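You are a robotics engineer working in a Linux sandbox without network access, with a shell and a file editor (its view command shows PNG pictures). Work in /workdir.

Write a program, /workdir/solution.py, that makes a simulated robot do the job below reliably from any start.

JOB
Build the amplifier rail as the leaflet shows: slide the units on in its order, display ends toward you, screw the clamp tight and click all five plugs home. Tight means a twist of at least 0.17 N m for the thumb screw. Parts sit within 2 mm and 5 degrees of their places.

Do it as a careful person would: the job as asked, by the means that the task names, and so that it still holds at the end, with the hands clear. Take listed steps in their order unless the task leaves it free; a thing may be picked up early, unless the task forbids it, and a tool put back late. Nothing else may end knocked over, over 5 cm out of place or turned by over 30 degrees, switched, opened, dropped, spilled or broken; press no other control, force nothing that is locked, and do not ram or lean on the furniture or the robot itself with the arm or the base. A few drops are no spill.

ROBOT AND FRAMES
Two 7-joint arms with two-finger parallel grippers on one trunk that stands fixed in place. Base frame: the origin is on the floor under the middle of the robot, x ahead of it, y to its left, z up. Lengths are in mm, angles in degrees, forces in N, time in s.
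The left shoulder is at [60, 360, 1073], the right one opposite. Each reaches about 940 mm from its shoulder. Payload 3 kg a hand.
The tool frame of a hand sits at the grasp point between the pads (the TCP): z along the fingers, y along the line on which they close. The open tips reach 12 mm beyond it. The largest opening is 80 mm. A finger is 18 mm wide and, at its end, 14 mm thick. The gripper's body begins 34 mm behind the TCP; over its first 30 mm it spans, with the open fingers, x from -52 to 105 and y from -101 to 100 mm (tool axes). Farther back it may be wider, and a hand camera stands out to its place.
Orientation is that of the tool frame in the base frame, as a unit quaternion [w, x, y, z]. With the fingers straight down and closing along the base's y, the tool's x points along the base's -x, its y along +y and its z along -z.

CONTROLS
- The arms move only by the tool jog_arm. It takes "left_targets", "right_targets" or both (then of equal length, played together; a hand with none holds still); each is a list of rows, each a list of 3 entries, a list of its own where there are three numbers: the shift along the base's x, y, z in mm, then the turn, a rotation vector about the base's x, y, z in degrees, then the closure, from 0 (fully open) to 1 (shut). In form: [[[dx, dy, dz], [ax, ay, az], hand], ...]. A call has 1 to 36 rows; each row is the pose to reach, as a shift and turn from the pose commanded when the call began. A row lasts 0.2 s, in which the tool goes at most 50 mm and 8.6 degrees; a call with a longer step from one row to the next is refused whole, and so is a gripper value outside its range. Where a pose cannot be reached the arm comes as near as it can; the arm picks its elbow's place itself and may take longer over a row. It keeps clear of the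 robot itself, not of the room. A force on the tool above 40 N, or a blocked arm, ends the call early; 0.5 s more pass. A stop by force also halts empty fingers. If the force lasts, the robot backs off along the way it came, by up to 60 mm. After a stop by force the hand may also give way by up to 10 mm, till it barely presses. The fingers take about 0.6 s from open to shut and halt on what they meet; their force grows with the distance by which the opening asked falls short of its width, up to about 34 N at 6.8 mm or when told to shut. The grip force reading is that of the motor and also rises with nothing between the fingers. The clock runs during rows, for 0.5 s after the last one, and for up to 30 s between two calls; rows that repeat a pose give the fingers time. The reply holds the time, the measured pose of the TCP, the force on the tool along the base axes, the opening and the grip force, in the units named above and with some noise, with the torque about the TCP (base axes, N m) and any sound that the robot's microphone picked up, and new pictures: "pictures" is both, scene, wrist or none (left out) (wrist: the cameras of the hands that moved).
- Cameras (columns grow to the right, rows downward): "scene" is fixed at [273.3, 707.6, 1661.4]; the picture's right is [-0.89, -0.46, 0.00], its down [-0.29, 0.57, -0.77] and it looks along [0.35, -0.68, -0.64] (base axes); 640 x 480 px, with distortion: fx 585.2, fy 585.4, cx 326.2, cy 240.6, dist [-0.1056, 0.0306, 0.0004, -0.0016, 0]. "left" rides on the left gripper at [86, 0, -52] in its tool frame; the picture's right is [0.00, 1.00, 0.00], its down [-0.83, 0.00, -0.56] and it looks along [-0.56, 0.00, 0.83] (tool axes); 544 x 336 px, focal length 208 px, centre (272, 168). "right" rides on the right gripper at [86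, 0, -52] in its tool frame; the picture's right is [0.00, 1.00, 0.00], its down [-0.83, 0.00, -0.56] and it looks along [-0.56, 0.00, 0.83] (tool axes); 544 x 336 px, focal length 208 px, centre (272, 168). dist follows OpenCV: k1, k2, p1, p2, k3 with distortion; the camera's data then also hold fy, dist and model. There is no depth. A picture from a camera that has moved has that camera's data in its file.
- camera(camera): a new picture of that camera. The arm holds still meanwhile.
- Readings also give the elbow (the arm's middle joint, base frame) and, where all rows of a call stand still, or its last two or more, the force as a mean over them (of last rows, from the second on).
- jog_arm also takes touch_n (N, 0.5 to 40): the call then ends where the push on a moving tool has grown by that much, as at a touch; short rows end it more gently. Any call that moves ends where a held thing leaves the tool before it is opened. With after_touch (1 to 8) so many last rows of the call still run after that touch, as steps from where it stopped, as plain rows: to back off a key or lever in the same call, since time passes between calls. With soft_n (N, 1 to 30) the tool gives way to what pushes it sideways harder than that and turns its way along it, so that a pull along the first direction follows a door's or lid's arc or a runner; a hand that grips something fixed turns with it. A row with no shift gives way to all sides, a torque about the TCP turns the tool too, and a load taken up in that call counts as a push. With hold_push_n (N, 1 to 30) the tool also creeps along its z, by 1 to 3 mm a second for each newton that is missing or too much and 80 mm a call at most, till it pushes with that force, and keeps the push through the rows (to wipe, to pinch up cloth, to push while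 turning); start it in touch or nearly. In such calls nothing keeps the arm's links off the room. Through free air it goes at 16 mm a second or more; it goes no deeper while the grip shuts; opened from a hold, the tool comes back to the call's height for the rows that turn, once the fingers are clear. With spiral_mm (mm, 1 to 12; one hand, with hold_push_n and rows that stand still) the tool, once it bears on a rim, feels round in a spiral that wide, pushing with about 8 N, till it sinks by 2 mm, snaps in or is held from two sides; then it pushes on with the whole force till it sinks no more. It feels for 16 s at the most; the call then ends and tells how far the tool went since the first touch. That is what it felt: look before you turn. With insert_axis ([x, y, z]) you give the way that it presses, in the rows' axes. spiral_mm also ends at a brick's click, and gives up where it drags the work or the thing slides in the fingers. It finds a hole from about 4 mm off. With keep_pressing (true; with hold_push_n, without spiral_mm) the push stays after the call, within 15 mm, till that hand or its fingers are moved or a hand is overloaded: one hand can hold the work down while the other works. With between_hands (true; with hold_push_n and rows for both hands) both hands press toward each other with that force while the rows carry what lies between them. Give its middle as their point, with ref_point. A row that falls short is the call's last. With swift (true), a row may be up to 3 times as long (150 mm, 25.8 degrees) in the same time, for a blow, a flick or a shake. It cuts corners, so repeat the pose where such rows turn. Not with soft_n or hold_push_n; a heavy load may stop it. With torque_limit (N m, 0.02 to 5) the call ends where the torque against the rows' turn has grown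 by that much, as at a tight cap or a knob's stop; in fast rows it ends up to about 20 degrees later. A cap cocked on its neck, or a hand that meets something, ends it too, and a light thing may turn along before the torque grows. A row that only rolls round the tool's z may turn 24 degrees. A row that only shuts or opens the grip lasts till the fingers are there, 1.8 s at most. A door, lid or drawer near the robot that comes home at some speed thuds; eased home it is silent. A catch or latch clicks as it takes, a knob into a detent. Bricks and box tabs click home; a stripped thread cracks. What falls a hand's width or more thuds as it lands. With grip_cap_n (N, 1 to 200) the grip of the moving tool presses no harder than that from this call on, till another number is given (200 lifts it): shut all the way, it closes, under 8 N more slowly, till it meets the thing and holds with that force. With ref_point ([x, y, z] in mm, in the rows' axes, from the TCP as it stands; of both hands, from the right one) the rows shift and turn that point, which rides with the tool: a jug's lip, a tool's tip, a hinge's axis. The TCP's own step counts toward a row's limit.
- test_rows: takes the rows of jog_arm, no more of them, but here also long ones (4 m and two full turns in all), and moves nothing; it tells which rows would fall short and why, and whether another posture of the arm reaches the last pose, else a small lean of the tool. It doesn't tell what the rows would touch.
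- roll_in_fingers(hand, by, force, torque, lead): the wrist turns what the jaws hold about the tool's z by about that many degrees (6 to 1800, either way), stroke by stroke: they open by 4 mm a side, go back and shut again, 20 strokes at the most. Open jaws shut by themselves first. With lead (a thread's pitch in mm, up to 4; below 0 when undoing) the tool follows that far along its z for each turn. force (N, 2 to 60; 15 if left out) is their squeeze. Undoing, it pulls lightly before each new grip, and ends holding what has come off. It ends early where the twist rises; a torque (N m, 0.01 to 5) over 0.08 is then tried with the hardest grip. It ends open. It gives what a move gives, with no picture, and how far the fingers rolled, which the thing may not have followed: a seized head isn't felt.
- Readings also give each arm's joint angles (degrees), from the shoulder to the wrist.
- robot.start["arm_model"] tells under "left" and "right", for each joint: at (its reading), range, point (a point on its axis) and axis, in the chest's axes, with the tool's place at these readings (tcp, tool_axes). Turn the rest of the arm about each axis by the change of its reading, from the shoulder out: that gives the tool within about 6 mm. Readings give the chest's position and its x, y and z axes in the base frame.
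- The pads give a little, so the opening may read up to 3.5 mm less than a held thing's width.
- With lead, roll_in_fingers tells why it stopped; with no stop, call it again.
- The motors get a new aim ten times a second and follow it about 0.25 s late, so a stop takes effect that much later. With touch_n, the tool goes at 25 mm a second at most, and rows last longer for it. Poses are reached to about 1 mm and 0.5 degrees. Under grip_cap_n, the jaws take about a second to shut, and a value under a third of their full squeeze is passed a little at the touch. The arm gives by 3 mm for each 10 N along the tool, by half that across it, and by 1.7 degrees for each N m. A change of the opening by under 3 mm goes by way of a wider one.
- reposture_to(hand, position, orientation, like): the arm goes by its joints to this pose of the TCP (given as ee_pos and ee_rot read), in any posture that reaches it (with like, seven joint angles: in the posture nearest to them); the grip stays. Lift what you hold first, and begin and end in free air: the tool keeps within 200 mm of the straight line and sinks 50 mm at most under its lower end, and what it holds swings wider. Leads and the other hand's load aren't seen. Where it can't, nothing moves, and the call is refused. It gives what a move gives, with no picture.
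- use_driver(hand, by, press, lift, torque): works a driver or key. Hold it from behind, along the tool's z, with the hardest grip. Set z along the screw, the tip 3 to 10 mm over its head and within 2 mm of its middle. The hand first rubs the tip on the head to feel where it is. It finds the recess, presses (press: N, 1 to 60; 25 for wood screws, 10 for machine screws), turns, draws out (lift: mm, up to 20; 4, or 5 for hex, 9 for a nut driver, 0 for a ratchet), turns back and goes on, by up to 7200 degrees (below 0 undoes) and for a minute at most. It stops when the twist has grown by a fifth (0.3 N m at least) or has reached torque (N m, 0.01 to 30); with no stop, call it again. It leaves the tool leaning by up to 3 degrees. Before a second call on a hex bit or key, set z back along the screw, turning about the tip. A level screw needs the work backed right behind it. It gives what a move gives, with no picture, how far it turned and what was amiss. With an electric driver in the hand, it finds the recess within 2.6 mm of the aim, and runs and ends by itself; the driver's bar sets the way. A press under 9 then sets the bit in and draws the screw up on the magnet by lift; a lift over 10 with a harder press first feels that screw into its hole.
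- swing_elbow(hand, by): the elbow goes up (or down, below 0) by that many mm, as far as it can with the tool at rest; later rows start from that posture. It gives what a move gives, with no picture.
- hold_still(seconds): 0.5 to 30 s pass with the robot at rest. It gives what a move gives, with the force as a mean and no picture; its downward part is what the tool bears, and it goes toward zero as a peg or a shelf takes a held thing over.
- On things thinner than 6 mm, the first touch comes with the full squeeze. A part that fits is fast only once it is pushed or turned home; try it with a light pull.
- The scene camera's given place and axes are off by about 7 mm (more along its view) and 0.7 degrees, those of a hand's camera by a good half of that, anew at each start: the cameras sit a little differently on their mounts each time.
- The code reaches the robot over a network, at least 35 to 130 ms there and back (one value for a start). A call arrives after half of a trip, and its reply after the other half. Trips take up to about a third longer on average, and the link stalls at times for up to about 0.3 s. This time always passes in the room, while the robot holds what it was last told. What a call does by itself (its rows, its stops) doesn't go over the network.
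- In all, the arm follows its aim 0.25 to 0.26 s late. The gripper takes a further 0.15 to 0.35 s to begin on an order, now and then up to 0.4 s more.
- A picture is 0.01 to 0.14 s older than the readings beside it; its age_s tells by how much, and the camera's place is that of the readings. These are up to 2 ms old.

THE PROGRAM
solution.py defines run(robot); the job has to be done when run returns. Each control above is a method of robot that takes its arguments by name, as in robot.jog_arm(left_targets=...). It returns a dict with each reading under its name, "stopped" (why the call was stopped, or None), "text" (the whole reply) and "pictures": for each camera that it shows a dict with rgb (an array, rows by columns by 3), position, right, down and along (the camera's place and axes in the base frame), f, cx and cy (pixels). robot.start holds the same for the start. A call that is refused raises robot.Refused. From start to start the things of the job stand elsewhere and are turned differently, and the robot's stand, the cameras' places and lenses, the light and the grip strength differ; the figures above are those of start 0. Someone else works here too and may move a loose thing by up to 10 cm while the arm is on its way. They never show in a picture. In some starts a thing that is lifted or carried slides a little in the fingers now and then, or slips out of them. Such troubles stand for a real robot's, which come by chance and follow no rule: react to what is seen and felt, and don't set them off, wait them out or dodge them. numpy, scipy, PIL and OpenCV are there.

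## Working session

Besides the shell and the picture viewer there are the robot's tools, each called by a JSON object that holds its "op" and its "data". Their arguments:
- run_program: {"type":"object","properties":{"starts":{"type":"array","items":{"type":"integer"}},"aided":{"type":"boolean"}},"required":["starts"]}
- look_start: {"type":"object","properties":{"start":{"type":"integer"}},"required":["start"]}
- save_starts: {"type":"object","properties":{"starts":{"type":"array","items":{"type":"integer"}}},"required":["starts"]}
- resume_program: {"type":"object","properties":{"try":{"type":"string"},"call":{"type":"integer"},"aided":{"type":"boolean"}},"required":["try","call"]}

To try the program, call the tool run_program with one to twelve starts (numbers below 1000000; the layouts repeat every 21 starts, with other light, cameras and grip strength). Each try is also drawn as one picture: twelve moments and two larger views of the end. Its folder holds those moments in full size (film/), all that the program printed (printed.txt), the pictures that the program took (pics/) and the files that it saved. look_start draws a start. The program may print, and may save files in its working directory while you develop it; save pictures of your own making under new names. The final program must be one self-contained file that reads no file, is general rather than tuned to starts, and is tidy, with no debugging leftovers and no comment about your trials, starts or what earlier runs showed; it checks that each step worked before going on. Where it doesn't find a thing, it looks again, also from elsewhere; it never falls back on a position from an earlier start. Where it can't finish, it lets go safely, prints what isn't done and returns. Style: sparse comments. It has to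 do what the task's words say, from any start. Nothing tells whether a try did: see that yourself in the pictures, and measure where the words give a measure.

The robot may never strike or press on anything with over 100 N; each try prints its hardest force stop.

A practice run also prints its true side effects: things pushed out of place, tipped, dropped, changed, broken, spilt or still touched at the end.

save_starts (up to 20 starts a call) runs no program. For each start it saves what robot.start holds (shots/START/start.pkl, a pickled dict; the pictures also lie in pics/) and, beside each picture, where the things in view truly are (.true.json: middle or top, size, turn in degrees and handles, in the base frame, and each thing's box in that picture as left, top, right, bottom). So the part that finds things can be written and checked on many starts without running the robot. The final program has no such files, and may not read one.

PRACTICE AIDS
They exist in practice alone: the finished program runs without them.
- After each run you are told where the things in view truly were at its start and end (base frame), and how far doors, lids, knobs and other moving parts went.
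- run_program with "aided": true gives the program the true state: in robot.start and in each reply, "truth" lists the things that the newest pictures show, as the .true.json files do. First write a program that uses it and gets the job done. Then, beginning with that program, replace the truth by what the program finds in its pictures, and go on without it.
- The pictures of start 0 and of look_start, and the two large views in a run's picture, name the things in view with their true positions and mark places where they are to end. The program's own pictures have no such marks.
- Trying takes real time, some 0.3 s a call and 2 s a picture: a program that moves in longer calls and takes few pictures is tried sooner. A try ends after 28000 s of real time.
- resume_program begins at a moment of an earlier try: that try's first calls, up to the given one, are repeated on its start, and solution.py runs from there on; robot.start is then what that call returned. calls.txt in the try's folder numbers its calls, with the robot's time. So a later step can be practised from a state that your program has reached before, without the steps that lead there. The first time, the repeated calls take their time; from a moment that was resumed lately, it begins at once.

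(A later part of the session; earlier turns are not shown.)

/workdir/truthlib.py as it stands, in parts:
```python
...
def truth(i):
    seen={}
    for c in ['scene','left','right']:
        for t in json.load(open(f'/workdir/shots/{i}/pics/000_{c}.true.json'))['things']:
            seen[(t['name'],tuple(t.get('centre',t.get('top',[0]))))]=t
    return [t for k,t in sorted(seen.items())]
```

View /workdir/v/a.png

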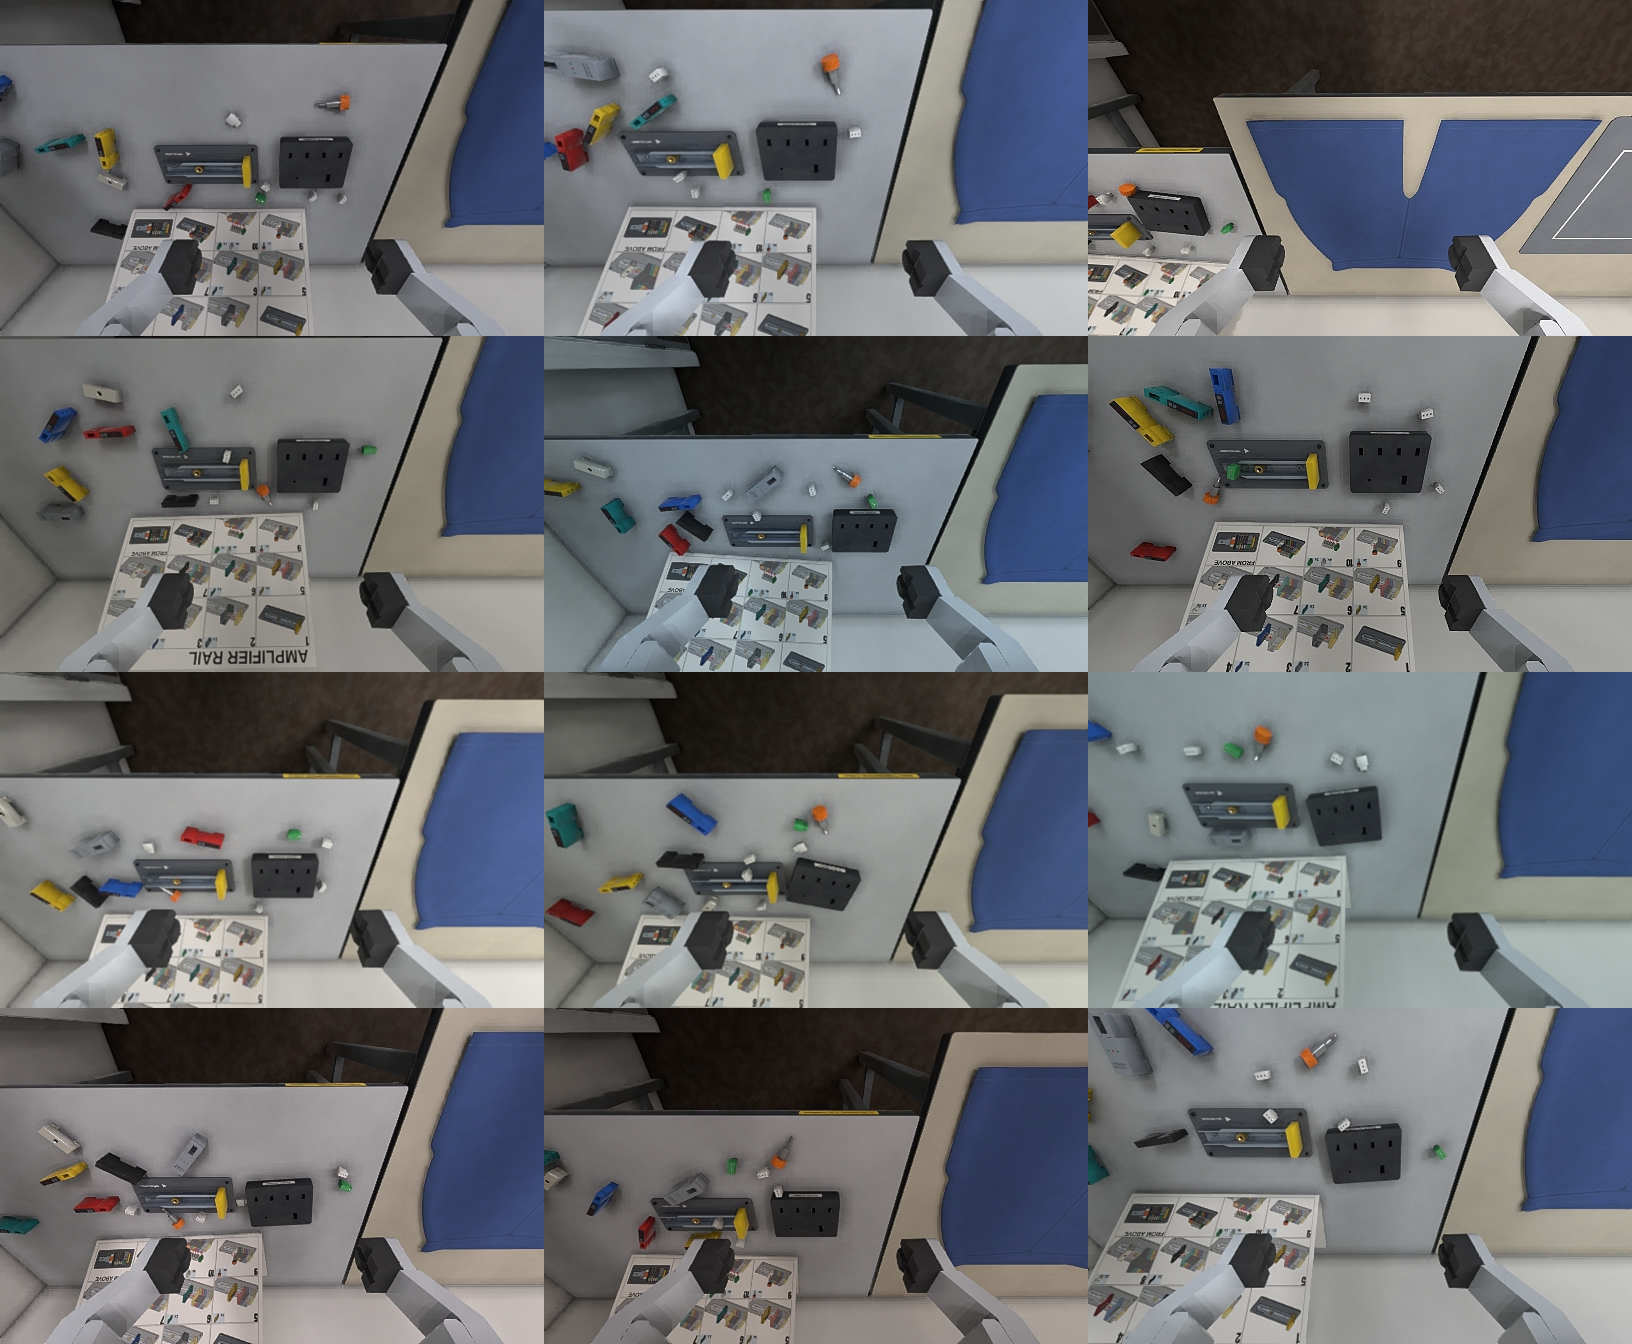

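```bash
cd /workdir; mkdir -p dev; cat > dev/ex.py <<'E'
import numpy as np, pickle
from scipy.spatial.transform import Rotation as Rot
DOWN=np.diag([-1.,1,-1])
def Rz(a): return Rot.from_euler('z',a,degrees=True).as_matrix()
def Ry(a): return Rot.from_euler('y',a,degrees=True).as_matrix()
def Rx(a): return Rot.from_euler('x',a,degrees=True).as_matrix()
class Ex:
    def __init__(s,robot):
        s.r=robot; s.last=dict(robot.start); s.g={'left':0,'right':0}; s.shots=[]
    def pose(s,h):
        q=s.last[h+'_ee_rot']
        return np.array(s.last[h+'_ee_pos'],float),Rot.from_quat([q[1],q[2],q[3],q[0]]).as_matrix()
    def go(s,h,p,R=None,g=None,step=45,ang=8,hold=0,**kw):
        p0,R0=s.pose(h)
        if R is None: R=R0
        if g is not None: s.g[h]=g
        d=np.array(p,float)-p0; w=Rot.from_matrix(R@R0.T).as_rotvec(degrees=True)
        n=int(max(1,np.ceil(np.linalg.norm(d)/step),np.ceil(np.linalg.norm(w)/ang)))
        rows=[[(d*k/n).tolist(),(w*k/n).tolist(),s.g[h]] for k in range(1,n+1)]
        rows+=[rows[-1]]*hold
        o=s.r.jog_arm(**{h+'_targets':rows},**kw); s.last.update(o)
        p1,R1=s.pose(h)
        print(h,'->',np.round(p,1),'at',p1,'rot err %.2f'%np.degrees(Rot.from_matrix(R@R1.T).magnitude()),o['stopped'],'F',o[h+'_contact_force'],'w',o[h+'_grip_width'],'t',o['clock'])
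        return o
    def shot(s,h,name=''):
        o=s.r.camera(camera=h); s.last.update(o)
        p=dict(o['pictures'][h]); p['name']=name; p['truth']=o.get('truth'); p['hand']=h
        if h!='scene': p['tcp'],p['R']=s.pose(h)
        s.shots.append(p); return o
    def save(s): pickle.dump(s.shots,open('shots.pkl','wb'))
    def cam_to(s,h,target,dist,R):
        along=R@np.array([-0.5622,0,0.827])
        c=np.array(target,float)-along*dist
        return s.go(h,c-R@np.array([86,0,-52.]),R,hold=1)
E
cat > solution.py <<'E'
import sys; sys.path.insert(0,'/workdir/dev')
from ex import *
def run(robot):
    e=Ex(robot)
    print(robot.start.keys()); print(robot.start.get('truth'))
    e.go('left',[480,300,1050])
    R=Ry(-24)@DOWN
    for u in (75,0,-85):
        for v in (150,50,-50,-150):
            t=np.array([941,-160,873])+u*np.array([0.52,0,0.85])+v*np.array([-0.03,1,0])
            e.cam_to('right',t,135,R)
            o=e.shot('right')
    print(o['text'])
    e.save()
E
```

```text
(no output)
```

{"op": "run_program", "data": {"starts": [3], "aided": true}}

```text
start 3: the program ran to its end; ended at 21 s after 25 calls; force stops 0; side effects: none; picture: runs/003_start3/film.png
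truly, at the start (base frame, mm): gateway unit middle [826.0, -518.0, 758.0], turned -6.0 degrees; rail amplifier middle [630.0, -412.0, 759.0], turned -140.0 degrees; rail amplifier middle [642.0, -323.0, 759.0], turned -178.0 degrees; rail amplifier middle [750.0, -460.0, 759.0], turned 111.0 degrees; rail amplifier middle [639.0, -201.0, 759.0], turned 101.0 degrees; end unit middle [794.0, -232.0, 758.0], turned -179.0 degrees; end clamp middle [579.0, -313.0, 750.0], turned 168.0 degrees; terminal plug middle [678.0, 162.0, 752.0], turned -177.0 degrees; amplifier plug middle [794.0, -156.0, 752.0], turned 0.0 degrees; amplifier plug middle [577.0, -85.0, 752.0], turned -143.0 degrees; amplifier plug middle [807.0, 72.0, 752.0], turned -90.0 degrees; amplifier plug middle [688.0, -114.0, 758.0], turned -109.0 degrees; thumb screw middle [790.0, -39.0, 748.0], turned -72.0 degrees; plug board middle [715.0, 52.0, 753.0], turned -90.0 degrees; amplifier rail leaflet middle [941.0, -160.0, 873.0], turned -88.0 degrees
truly, at the end (base frame, mm): gateway unit middle [826.0, -518.0, 758.0], turned -6.0 degrees; rail amplifier middle [630.0, -412.0, 759.0], turned -140.0 degrees; rail amplifier middle [642.0, -323.0, 759.0], turned -178.0 degrees; rail amplifier middle [750.0, -460.0, 759.0], turned 111.0 degrees; rail amplifier middle [639.0, -201.0, 759.0], turned 101.0 degrees; end unit middle [794.0, -232.0, 758.0], turned -179.0 degrees; end clamp middle [579.0, -313.0, 750.0], turned 168.0 degrees; terminal plug middle [678.0, 162.0, 752.0], turned -177.0 degrees; amplifier plug middle [794.0, -156.0, 752.0], turned 0.0 degrees; amplifier plug middle [577.0, -85.0, 752.0], turned -143.0 degrees; amplifier plug middle [807.0, 72.0, 752.0], turned -90.0 degrees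; amplifier plug middle [688.0, -114.0, 758.0], turned -109.0 degrees; thumb screw middle [790.0, -39.0, 748.0], turned -72.0 degrees; amplifier rail leaflet middle [941.0, -160.0, 873.0], turned -88.0 degrees; plug board middle [715.0, 52.0, 753.0], turned -90.0 degrees
 [12.0, 24.0, 24.0], 'yaw': -177.0, 'tilt': 0, 'foot_top_z': [740.0, 764.0]}, {'name': 'amplifier plug', 'centre': [794.0, -156.0, 752.0], 'size': [10.0, 18.0, 24.0], 'yaw': 0.0, 'tilt': 0, 'foot_top_z': [740.0, 764.0]}, {'name': 'amplifier plug', 'centre': [577.0, -85.0, 752.0], 'size': [10.0, 18.0, 24.0], 'yaw': -143.0, 'tilt': 0, 'foot_top_z': [740.0, 764.0]}, {'name': 'amplifier plug', 'centre': [807.0, 72.0, 752.0], 'size': [10.0, 18.0, 24.0], 'yaw': -90.0, 'tilt': 0, 'foot_top_z': [740.0, 764.0]}, {'name': 'amplifier plug', 'centre': [688.0, -114.0, 758.0], 'size': [10.0, 18.0, 24.0], 'yaw': -109.0, 'tilt': 0, 'foot_top_z': [746.0, 770.0]}, {'name': 'thumb screw', 'centre': [790.0, -39.0, 748.0], 'size': [24.0, 24.0, 58.0], 'yaw': -72.0, 'tilt': 78, 'foot_top_z': [728.0, 769.0]}, {'name': 'plug board', 'centre': [715.0, 52.0, 753.0], 'size': [136.0, 110.0, 26.0], 'yaw': -90.0, 'tilt': 0, 'foot_top_z': [740.0, 766.0]}, {'name': 'amplifier rail leaflet', 'centre': [941.0, -160.0, 873.0], 'size': [420.0, 193.0, 265.0], 'yaw': -88.0, 'tilt': 0, 'foot_top_z': [740.0, 1005.0]}]
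left -> [ 480  300 1050] at [ 482.1  299.7 1048.4] rot err 0.26 None F [-0.5, -0.7, -0.2] w 80.2 t 2.2
right -> [960.5 -10.  995.3] at [ 877.5  -84.4 1004.6] rot err 3.98 None F [0.4, 0.1, 0.5] w 80.1 t 6.0
right -> [ 963.5 -110.   995.3] at [ 878.6  -85.6 1004.6] rot err 3.87 None F [0.1, -1.3, -0.3] w 80.1 t 7.0
right -> [ 966.5 -210.   995.3] at [ 882.8  -94.  1003.9] rot err 3.28 None F [-1.0, 0.0, 0.5] w 80.1 t 7.9
right -> [ 969.5 -310.   995.3] at [ 906.7 -159.1 1001.7] rot err 2.34 None F [0.9, -0.3, -0.1] w 80.1 t 9.0
right -> [921.5 -10.  931.6] at [ 905.4 -149.6  996.7] rot err 2.11 None F [0.0, 0.5, 0.8] w 80.1 t 9.9
right -> [ 924.5 -110.   931.6] at [ 905.6 -145.6  986.8] rot err 1.99 None F [-0.2, 0.3, -1.3] w 80.1 t 10.8
right -> [ 927.5 -210.   931.6] at [ 927.1 -210.1  933.8] rot err 0.24 None F [0.5, -0.5, -0.1] w 80.1 t 12.2
right -> [ 930.5 -310.   931.6] at [ 929.4 -309.6  931.9] rot err 0.24 None F [0.1, -0.3, 0.1] w 80.1 t 13.7
right -> [877.3 -10.  859.3] at [883.2 -57.9 867.8] rot err 0.37 None F [-0.5, 0.7, -0.6] w 80.1 t 16.3
right -> [ 880.3 -110.   859.3] at [ 880.6 -107.4  861.7] rot err 0.43 None F [0.3, -0.6, -0.3] w 80.1 t 18.4
right -> [ 883.3 -210.   859.3] at [ 886.6 -209.8  857.9] rot err 0.37 None F [-0.4, 0.7, 0.9] w 80.1 t 19.9
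right -> [ 886.3 -310.   859.3] at [ 886.1 -309.8  859.1] rot err 0.26 None F [0.3, -0.2, -0.3] w 80.1 t 21.4
taken
```

```bash
cd /workdir; ls runs/003_start3 runs/003_start3/pics | head -60; cat runs/003_start3/calls.txt | head -5; tail -22 runs/003_start3/printed.txt | cut -c1-300; python3 -c "
import pickle,cv2,numpy as np
S=pickle.load(open('runs/003_start3/shots.pkl','rb'))
ims=[cv2.rotate(s['rgb'][:,:,::-1],cv2.ROTATE_180) for s in S]
cv2.imwrite('v/a.png',np.vstack([np.hstack(ims[i*3:i*3+3]) for i in range(1,4)]))
"
```

```text
runs/003_start3:
calls.txt
film
film.png
pics
printed.txt
shots.pkl
solution.py

runs/003_start3/pics:
000_left.json
000_left.png
000_right.json
000_right.png
000_scene.json
000_scene.png
004_right.json
004_right.png
006_right.json
006_right.png
008_right.json
008_right.png
010_right.json
010_right.png
012_right.json
012_right.png
014_right.json
014_right.png
017_right.json
017_right.png
019_right.json
019_right.png
021_right.json
021_right.png
024_right.json
024_right.png
026_right.json
026_right.png
028_right.json
028_right.png
1 2.2 s jog_arm
2 6.0 s jog_arm
3 6.0 s camera
4 7.0 s jog_arm
5 7.1 s camera
dict_keys(['stopped', 'text', 'clock', 'left_ee_pos', 'left_ee_rot', 'left_contact_force', 'left_wrist_torque', 'left_grip_width', 'left_grasp_force', 'left_joint angles', 'left_elbow', 'right_ee_pos', 'right_ee_rot', 'right_contact_force', 'right_wrist_torque', 'right_grip_width', 'right_grasp_forc
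[{'name': 'gateway unit', 'centre': [826.0, -518.0, 758.0], 'size': [24.0, 72.0, 36.0], 'yaw': -6.0, 'tilt': 0, 'foot_top_z': [740.0, 776.0]}, {'name': 'rail amplifier', 'centre': [630.0, -412.0, 759.0], 'size': [12.0, 72.0, 38.0], 'yaw': -140.0, 'tilt': 0, 'foot_top_z': [740.0, 778.0]}, {'name': 'r
left -> [ 480  300 1050] at [ 482.1  299.7 1048.4] rot err 0.26 None F [-0.5, -0.7, -0.2] w 80.2 t 2.2
right -> [960.5 -10.  995.3] at [ 877.5  -84.4 1004.6] rot err 3.98 None F [0.4, 0.1, 0.5] w 80.1 t 6.0
right -> [ 963.5 -110.   995.3] at [ 878.6  -85.6 1004.6] rot err 3.87 None F [0.1, -1.3, -0.3] w 80.1 t 7.0
right -> [ 966.5 -210.   995.3] at [ 882.8  -94.  1003.9] rot err 3.28 None F [-1.0, 0.0, 0.5] w 80.1 t 7.9
right -> [ 969.5 -310.   995.3] at [ 906.7 -159.1 1001.7] rot err 2.34 None F [0.9, -0.3, -0.1] w 80.1 t 9.0
right -> [921.5 -10.  931.6] at [ 905.4 -149.6  996.7] rot err 2.11 None F [0.0, 0.5, 0.8] w 80.1 t 9.9
right -> [ 924.5 -110.   931.6] at [ 905.6 -145.6  986.8] rot err 1.99 None F [-0.2, 0.3, -1.3] w 80.1 t 10.8
right -> [ 927.5 -210.   931.6] at [ 927.1 -210.1  933.8] rot err 0.24 None F [0.5, -0.5, -0.1] w 80.1 t 12.2
right -> [ 930.5 -310.   931.6] at [ 929.4 -309.6  931.9] rot err 0.24 None F [0.1, -0.3, 0.1] w 80.1 t 13.7
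right -> [877.3 -10.  859.3] at [883.2 -57.9 867.8] rot err 0.37 None F [-0.5, 0.7, -0.6] w 80.1 t 16.3
right -> [ 880.3 -110.   859.3] at [ 880.6 -107.4  861.7] rot err 0.43 None F [0.3, -0.6, -0.3] w 80.1 t 18.4
right -> [ 883.3 -210.   859.3] at [ 886.6 -209.8  857.9] rot err 0.37 None F [-0.4, 0.7, 0.9] w 80.1 t 19.9
right -> [ 886.3 -310.   859.3] at [ 886.1 -309.8  859.1] rot err 0.26 None F [0.3, -0.2, -0.3] w 80.1 t 21.4
taken
```

View /workdir/v/a.png

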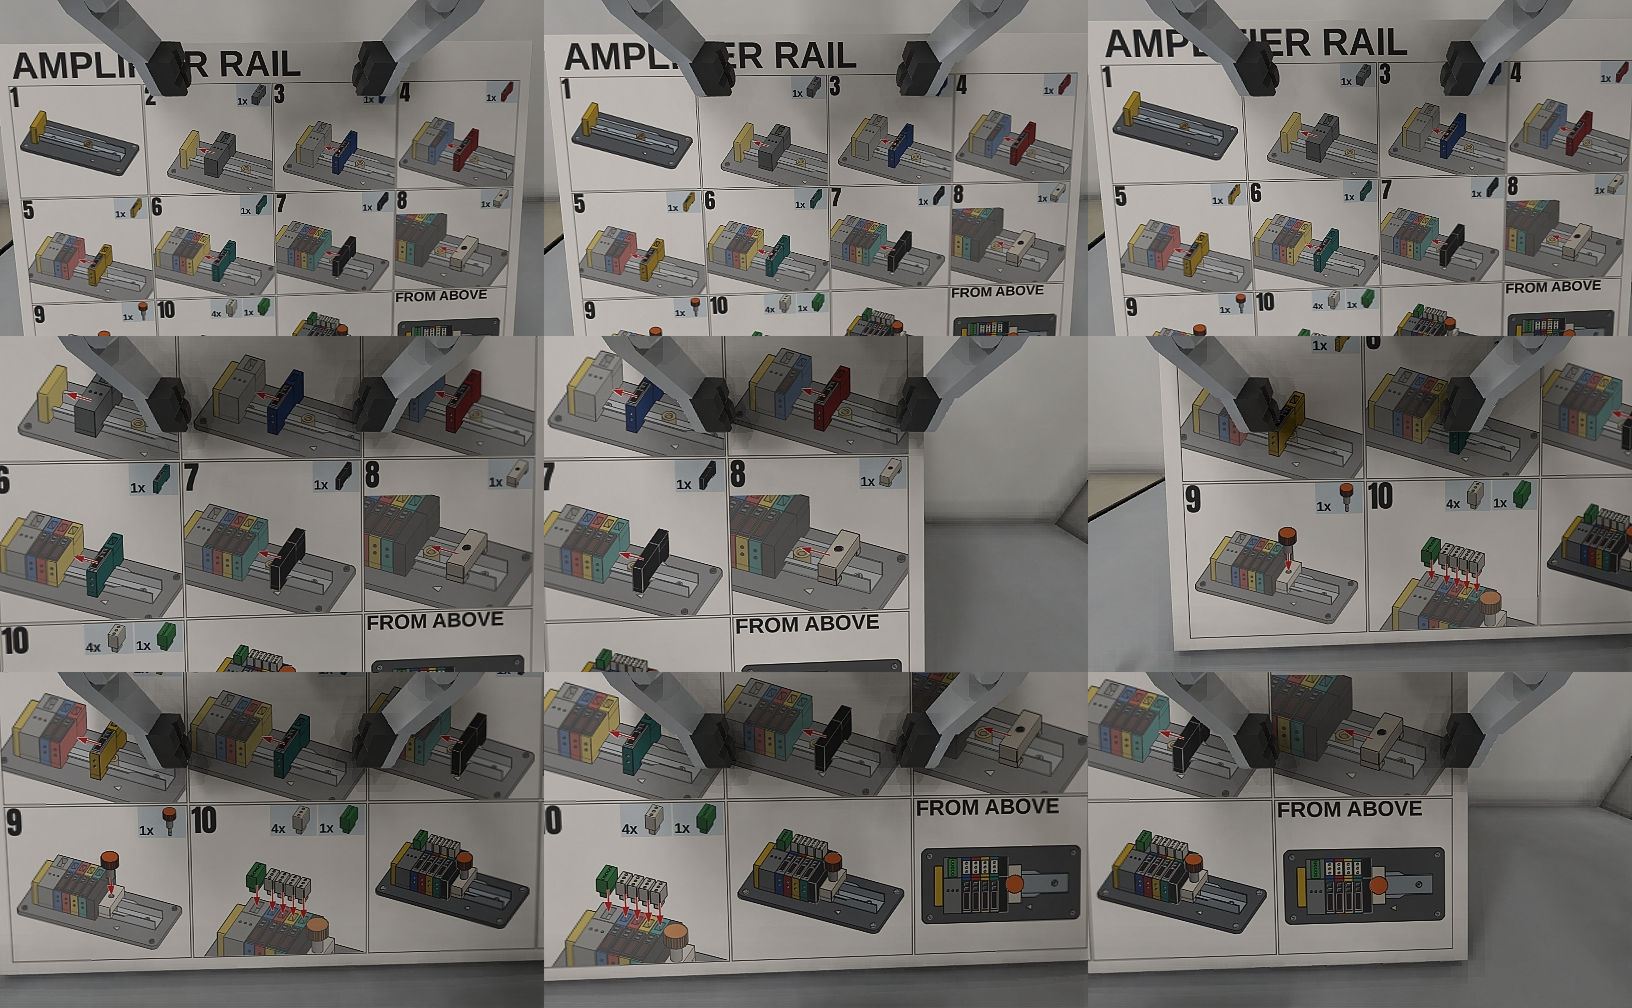

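```bash
cd /workdir; cat > solution.py <<'E'
import sys; sys.path.insert(0,'/workdir/dev')
from ex import *
def run(robot):
    e=Ex(robot)
    e.go('left',[480,300,1050])
    h='right'
    # rail
    for t,d,R in [((715,-140,750),190,Ry(34)@DOWN),((715,-200,750),150,Ry(34)@DOWN),((715,-100,750),150,Ry(34)@DOWN),((715,-140,750),150,Ry(0)@DOWN),((715,-200,750),150,Rz(45)@DOWN),((715,-200,750),150,Rz(90)@DOWN),((715,-120,750),150,Rz(90)@DOWN)]:
        e.cam_to(h,t,d,R); e.shot(h,'rail')
    e.go(h,[600,-300,900],DOWN)
    for t in [(639,-201,760),(579,-313,750),(630,-412,759),(750,-460,759),(826,-518,758)]:
        for a in (0,70,-70):
            e.cam_to(h,t,160,Rz(a)@DOWN); e.shot(h,'u')
    e.save()
E
```

```text
(no output)
```

{"op": "run_program", "data": {"starts": [3]}}

```text
start 3: the program ran to its end; ended at 65 s after 46 calls; force stops 0; side effects: none; picture: runs/004_start3/film.png
truly, at the start (base frame, mm): gateway unit middle [826.0, -518.0, 758.0], turned -6.0 degrees; rail amplifier middle [630.0, -412.0, 759.0], turned -140.0 degrees; rail amplifier middle [642.0, -323.0, 759.0], turned -178.0 degrees; rail amplifier middle [750.0, -460.0, 759.0], turned 111.0 degrees; rail amplifier middle [639.0, -201.0, 759.0], turned 101.0 degrees; end unit middle [794.0, -232.0, 758.0], turned -179.0 degrees; end clamp middle [579.0, -313.0, 750.0], turned 168.0 degrees; terminal plug middle [678.0, 162.0, 752.0], turned -177.0 degrees; amplifier plug middle [794.0, -156.0, 752.0], turned 0.0 degrees; amplifier plug middle [577.0, -85.0, 752.0], turned -143.0 degrees; amplifier plug middle [807.0, 72.0, 752.0], turned -90.0 degrees; amplifier plug middle [688.0, -114.0, 758.0], turned -109.0 degrees; thumb screw middle [790.0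, -39.0, 748.0], turned -72.0 degrees; plug board middle [715.0, 52.0, 753.0], turned -90.0 degrees; amplifier rail leaflet middle [941.0, -160.0, 873.0], turned -88.0 degrees
truly, at the end (base frame, mm): gateway unit middle [826.0, -518.0, 758.0], turned -6.0 degrees; rail amplifier middle [630.0, -412.0, 759.0], turned -140.0 degrees; rail amplifier middle [642.0, -323.0, 759.0], turned -178.0 degrees; rail amplifier middle [750.0, -460.0, 759.0], turned 111.0 degrees; rail amplifier middle [639.0, -201.0, 759.0], turned 101.0 degrees; end unit middle [794.0, -232.0, 758.0], turned -179.0 degrees; end clamp middle [579.0, -313.0, 750.0], turned 168.0 degrees; terminal plug middle [678.0, 162.0, 752.0], turned -177.0 degrees; amplifier plug middle [794.0, -156.0, 752.0], turned 0.0 degrees; amplifier plug middle [577.0, -85.0, 752.0], turned -143.0 degrees; amplifier plug middle [807.0, 72.0, 752.0], turned -90.0 degrees; amplifier plug middle [688.0, -114.0, 758.0], turned -109.0 degrees; thumb screw middle [790.0, -39.0, 748.0], turned -72.0 degrees; amplifier rail leaflet middle [941.0, -160.0, 873.0], turned -88.0 degrees
 [ 756.5 -140.   848.8] at [ 726.1 -168.6  868.3] rot err 3.05 None F [0.4, 0.1, 0.2] w 80.1 t 5.5
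right -> [ 756.7 -200.   808.8] at [ 725.5 -171.2  866.6] rot err 2.90 None F [0.2, -1.2, -0.3] w 80.1 t 6.5
right -> [ 756.7 -100.   808.8] at [ 725.8 -169.4  865.4] rot err 3.04 None F [-0.5, -0.1, -0.2] w 80.1 t 7.3
right -> [ 716.7 -140.   822. ] at [ 717.3 -140.5  820.2] rot err 0.11 None F [0.0, 0.4, 0.2] w 80.1 t 9.3
right -> [ 716.2 -198.8  822. ] at [ 716.2 -198.6  821.6] rot err 0.34 None F [-0.5, 0.3, 0.8] w 80.1 t 11.3
right -> [ 715.  -198.3  822. ] at [ 714.5 -198.4  821.5] rot err 0.36 None F [-0.3, -0.7, 0.2] w 80.1 t 13.3
right -> [ 715.  -118.3  822. ] at [ 714.5 -119.   822.7] rot err 0.36 None F [-0.3, -0.2, 0.4] w 80.1 t 14.7
right -> [ 600 -300  900] at [ 602.4 -299.9  900.4] rot err 0.41 None F [0.3, 0.1, 0.1] w 80.1 t 18.1
right -> [ 635.  -201.   840.3] at [ 632.8 -200.3  839.9] rot err 0.26 None F [0.4, -0.8, 0.2] w 80.1 t 19.4
right -> [ 637.6 -204.7  840.3] at [ 638.4 -204.4  840.3] rot err 0.33 None F [-0.7, 0.7, -0.4] w 80.1 t 22.0
right -> [ 637.6 -197.3  840.3] at [ 637.7 -198.7  839.7] rot err 0.17 None F [0.9, -1.6, 0.0] w 80.1 t 26.5
right -> [ 575.  -313.   830.3] at [ 574.6 -312.   830.7] rot err 0.32 None F [-0.2, -0.1, 1.1] w 80.1 t 29.1
right -> [ 577.6 -316.7  830.3] at [ 578.4 -316.3  830.5] rot err 0.23 None F [-0.6, 0.2, 0.1] w 80.1 t 31.7
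right -> [ 577.6 -309.3  830.3] at [ 576.7 -309.6  829.9] rot err 0.16 None F [0.7, -0.7, -0.7] w 80.1 t 36.1
right -> [ 626.  -412.   839.3] at [ 626.7 -411.3  839.7] rot err 0.26 None F [-0.1, -0.3, 0.0] w 80.1 t 38.8
right -> [ 628.6 -415.7  839.3] at [ 627.5 -416.6  838.2] rot err 0.36 None F [0.5, -0.3, -0.5] w 80.1 t 41.4
right -> [ 628.6 -408.3  839.3] at [ 629.3 -408.1  840.1] rot err 0.48 None F [0.5, -0.6, 0.9] w 80.1 t 45.8
right -> [ 746.  -460.   839.3] at [ 746.6 -460.3  839.4] rot err 0.47 None F [0.1, -0.6, 0.9] w 80.1 t 48.4
right -> [ 748.6 -463.7  839.3] at [ 747.4 -462.9  839.3] rot err 0.37 None F [0.2, 0.1, -0.2] w 80.1 t 51.0
right -> [ 748.6 -456.3  839.3] at [ 749.4 -457.2  839.6] rot err 0.17 None F [-0.2, 0.2, 0.1] w 80.1 t 55.5
right -> [ 822.  -518.   838.3] at [ 821.8 -518.4  839.4] rot err 0.26 None F [-0.8, -0.6, -0.2] w 80.1 t 58.1
right -> [ 824.6 -521.7  838.3] at [ 824.8 -521.1  837. ] rot err 0.46 None F [0.2, -0.7, 0.6] w 80.1 t 60.7
right -> [ 824.6 -514.3  838.3] at [ 824.2 -513.9  837.6] rot err 0.24 None F [-0.1, -0.3, -0.1] w 80.1 t 65.1
```

```bash
cd /workdir; cat > dev/mont.py <<'E'
import pickle,cv2,numpy as np,sys,glob
def mont(ims,cols,out='/workdir/v/a.png'):
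    H=max(i.shape[0] for i in ims);W=max(i.shape[1] for i in ims)
    ims=[cv2.copyMakeBorder(i,0,H-i.shape[0],0,W-i.shape[1],cv2.BORDER_CONSTANT) for i in ims]
    while len(ims)%cols: ims.append(np.zeros_like(ims[0]))
    cv2.imwrite(out,np.vstack([np.hstack(ims[i:i+cols]) for i in range(0,len(ims),cols)]))
def rd(n): return sorted(glob.glob('/workdir/runs/%03d_*'%int(n)))[0]
def load(n): return pickle.load(open(rd(n)+'/shots.pkl','rb'))
def view(S,idx,cols=3,crop=None,z=1,rot=True,out='/workdir/v/a.png',gain=1):
    ims=[]
    for i in idx:
        im=np.ascontiguousarray(S[i]['rgb'][:,:,::-1])
        if gain!=1: im=(255*(im/255.)**(1/gain)).astype(np.uint8)
        if crop: im=im[crop[1]:crop[3],crop[0]:crop[2]]
        if rot: im=cv2.rotate(im,cv2.ROTATE_180)
        if z!=1: im=cv2.resize(im,None,fx=z,fy=z,interpolation=cv2.INTER_CUBIC)
        im=im.copy(); cv2.putText(im,str(i),(3,16),0,0.6,(0,255,255),1); ims.append(im)
    mont(ims,cols,out)
E
cd dev; python3 -c "
from mont import *
S=load(4)
view(S,range(6),2,z=1.7,gain=1.3)
view(S,range(7,22),5,crop=(192,98,352,238),z=2.4,out='/workdir/v/b.png',gain=1.3)
"
```

```text
(no output)
```

View /workdir/v/a.png

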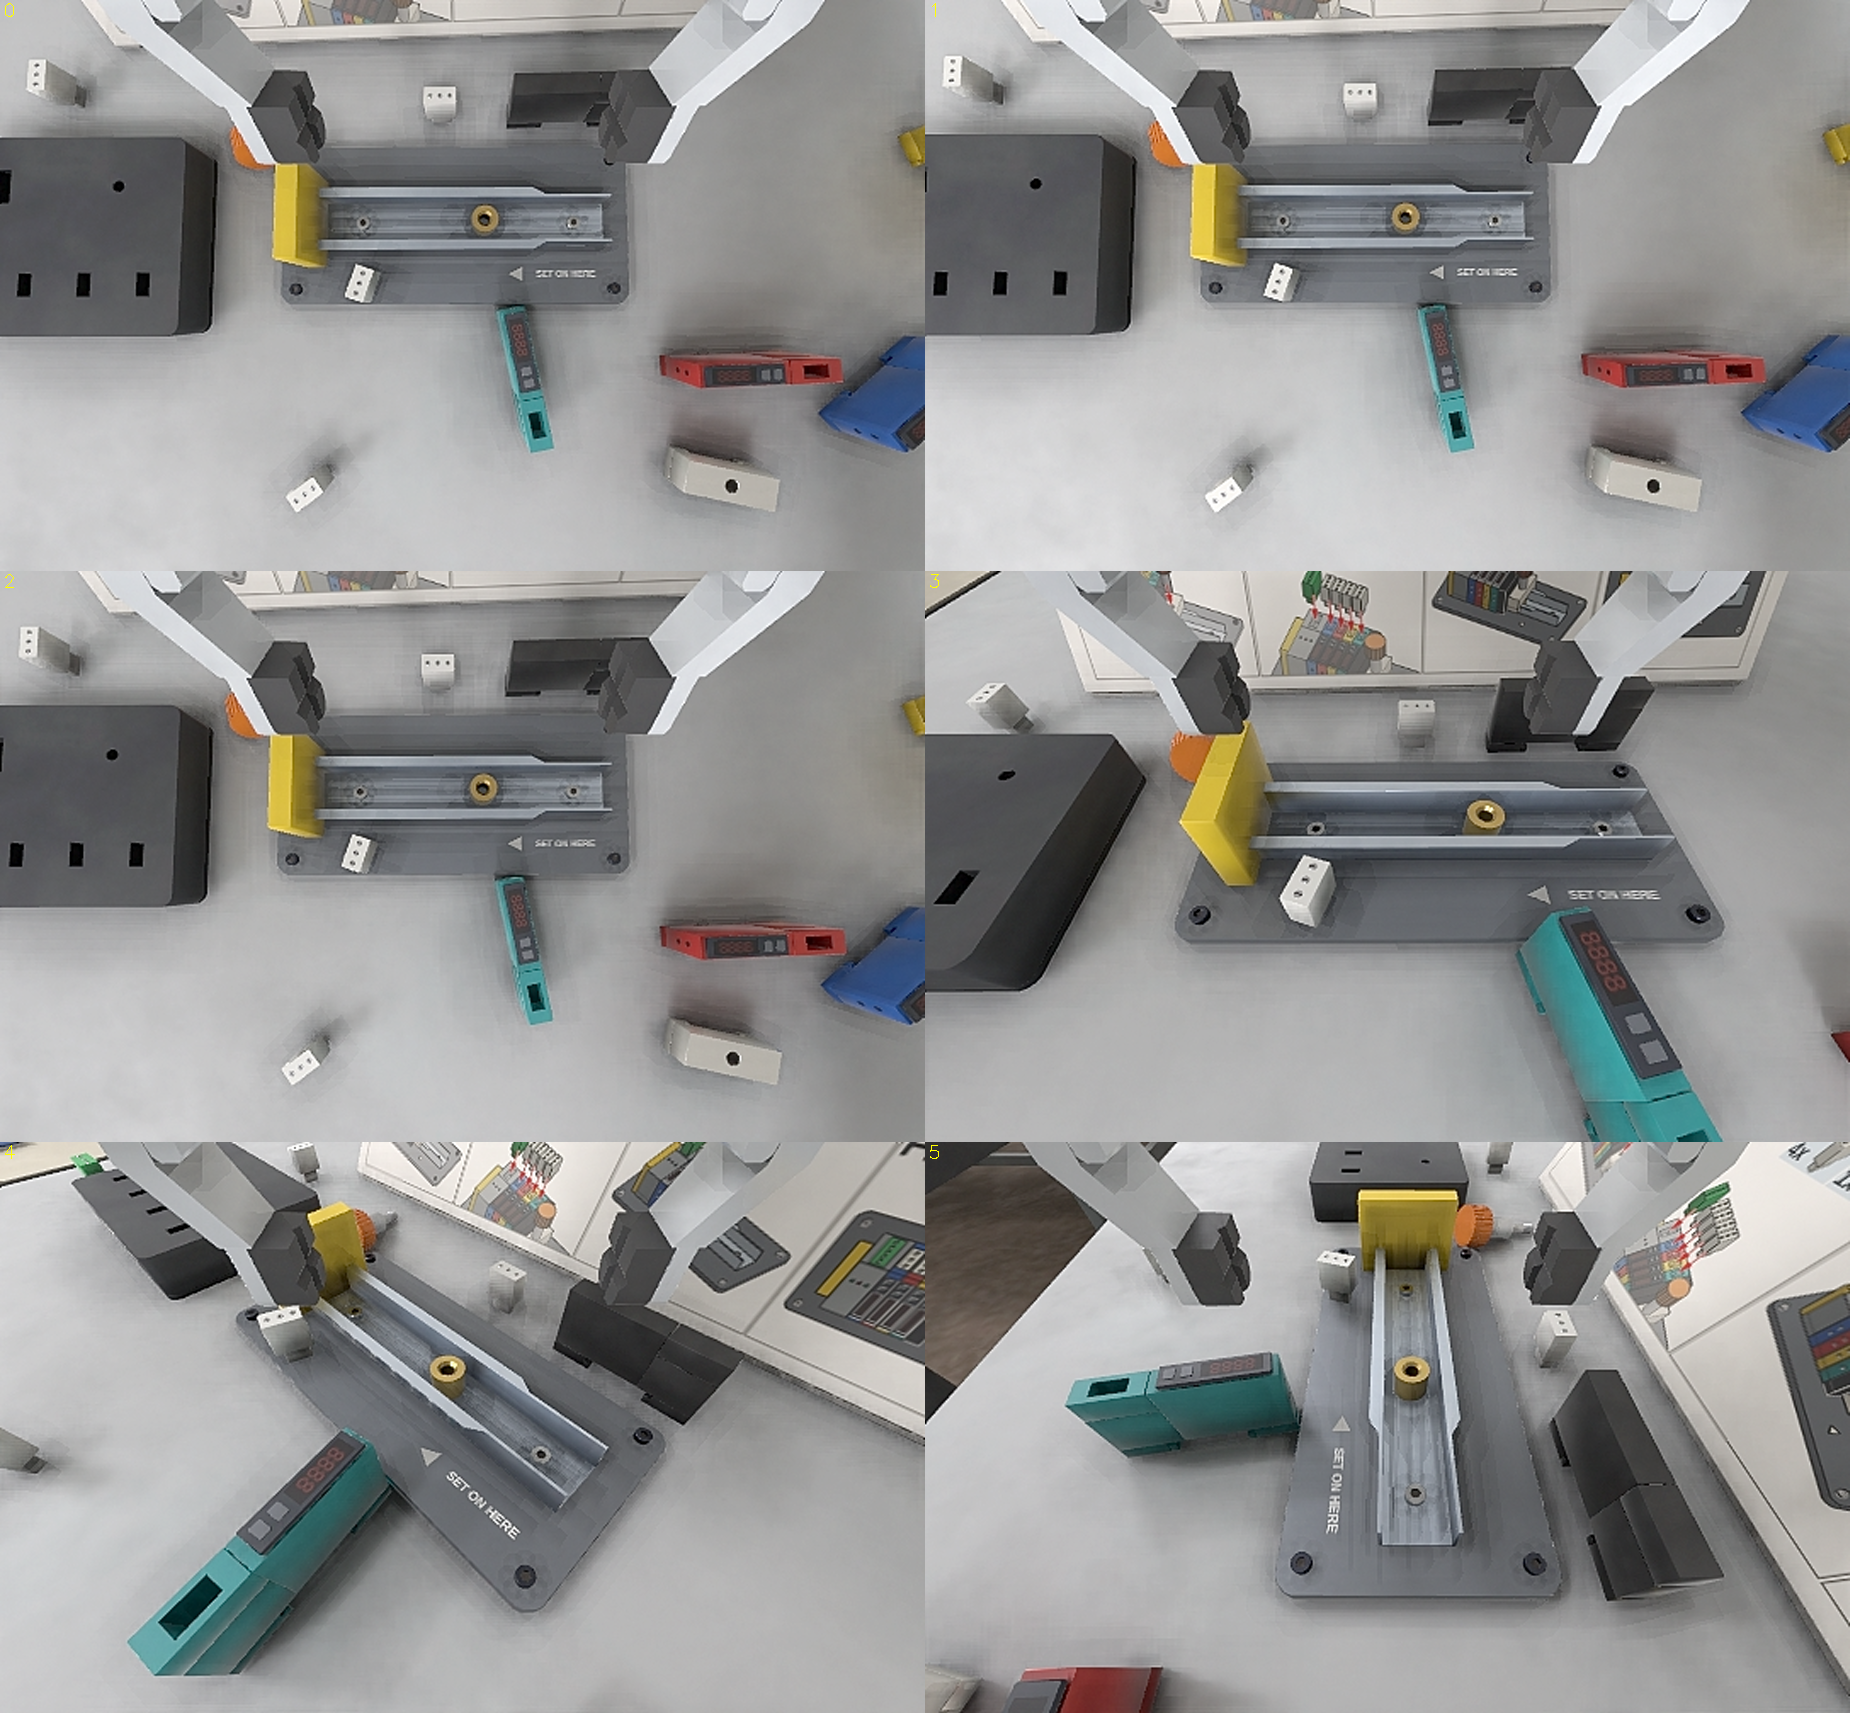

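View /workdir/v/b.png

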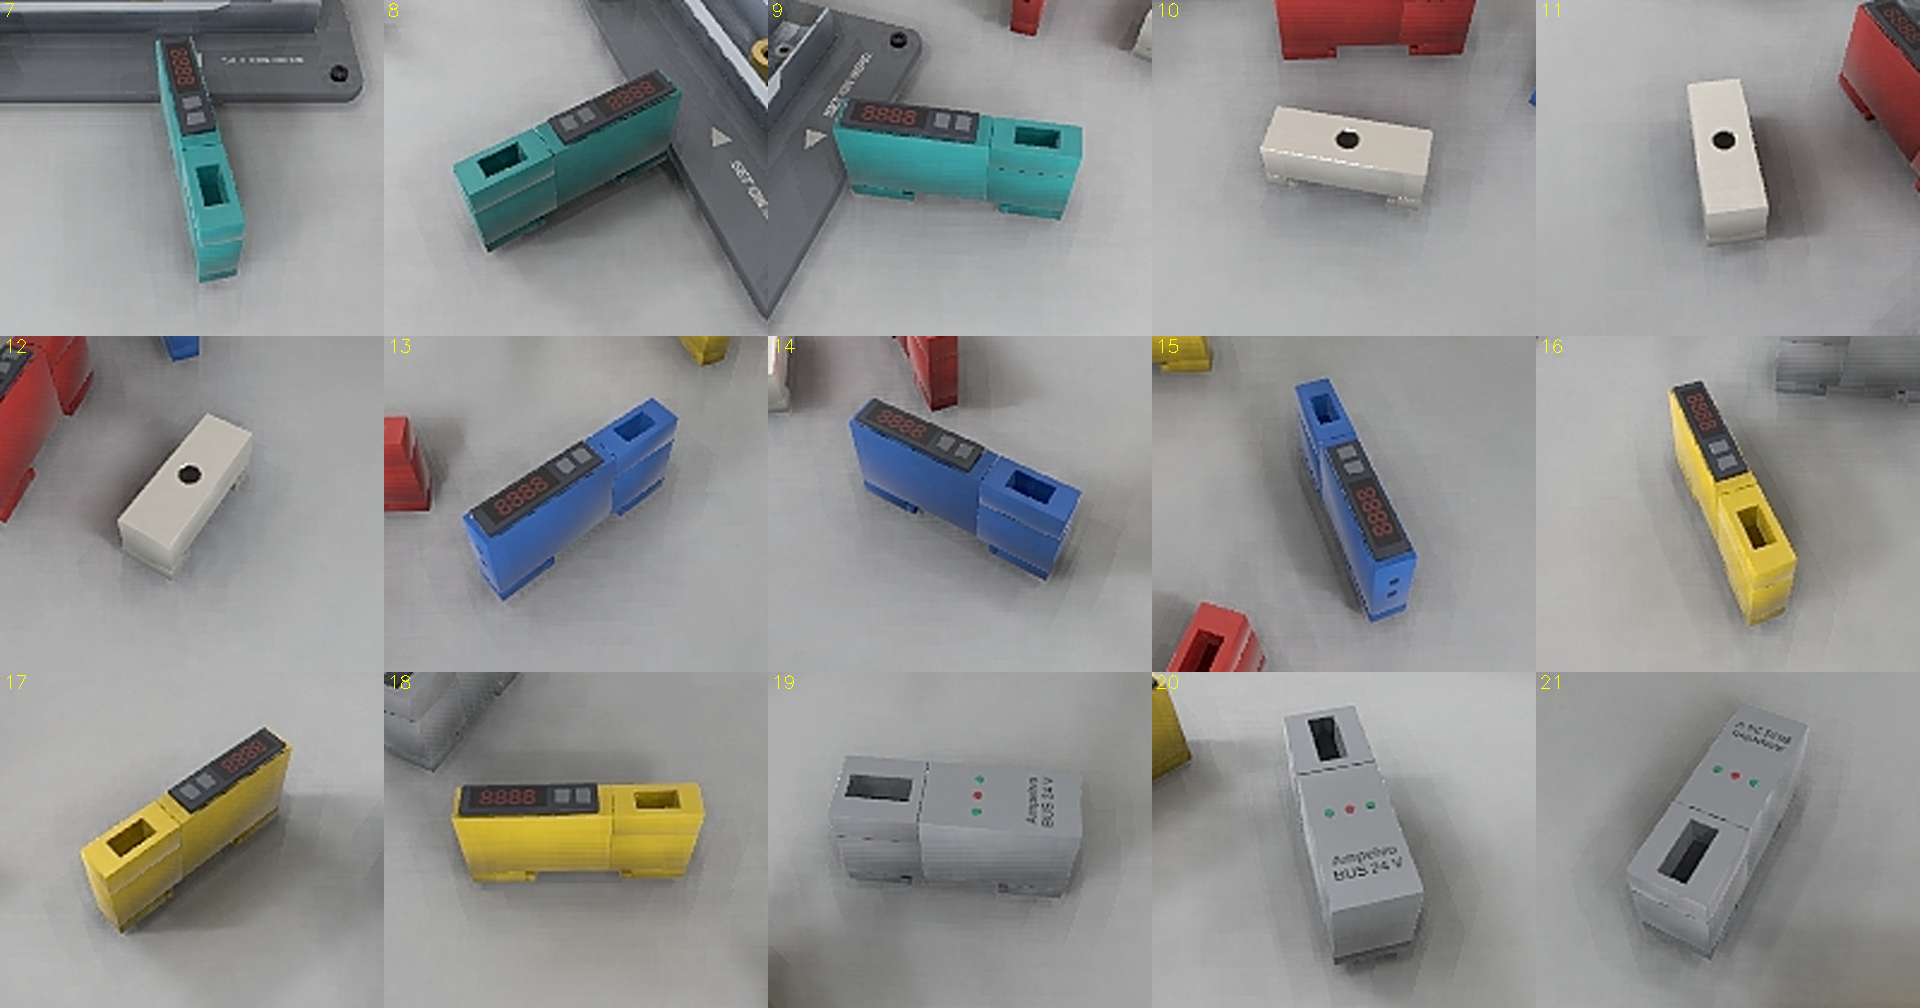

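```bash
cd /workdir
cat > solution.py <<'E'
import sys; sys.path.insert(0,'/workdir/dev')
from ex import *
def look(e,h,cam,target,roll_up=(0,0,1)):
    a=np.array(target,float)-cam; a/=np.linalg.norm(a)
    d=np.array(roll_up,float); d-=a*(d@a); d/=np.linalg.norm(d); r=np.cross(d,a)
    M=np.array([[0,1,0],[-0.827,0,-0.5622],[-0.5622,0,0.827]]).T
    R=np.array([r,d,a]).T@M.T
    e.go(h,np.array(cam)-R@np.array([86,0,-52.]),R,hold=1)
def run(robot):
    e=Ex(robot)
    e.go('left',[480,300,1050])
    h='right'
    p=np.array([600,-300,900.])
    for k in range(4): o=e.go(h,p,DOWN,hold=1)
    print(o['text'])
    for d in ([.5,0,0],[1,0,0],[1,.5,0],[1,1,0],[1,1,.5],[1,1,1],[0,0,0],[0,0,0]):
        e.go(h,p+d,DOWN,hold=1)
    print(robot.test_rows(right_targets=[[[300,0,-130],[0,0,0],0]]))
    print(robot.test_rows(right_targets=[[[100,0,-130],[0,0,0],0],[[100,0,-130],[0,0,170],0]]))
    e.go(h,[560,-120,930],DOWN)
    e.go('left',[560,250,930],Rz(-90)@DOWN)
    look(e,'left',np.array([560,190,960.]),[560,-120,970])
    for a in (0,45,90,135,-45,-90):
        for k in range(2): e.go(h,[560,-120,930],Rz(a)@DOWN,hold=1,g=0 if a>=0 else 0.7)
        e.shot('left'); e.shots[-1]['other']=e.pose('right')
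    e.shot('scene')
    e.save()
E
```

```text
(no output)
```

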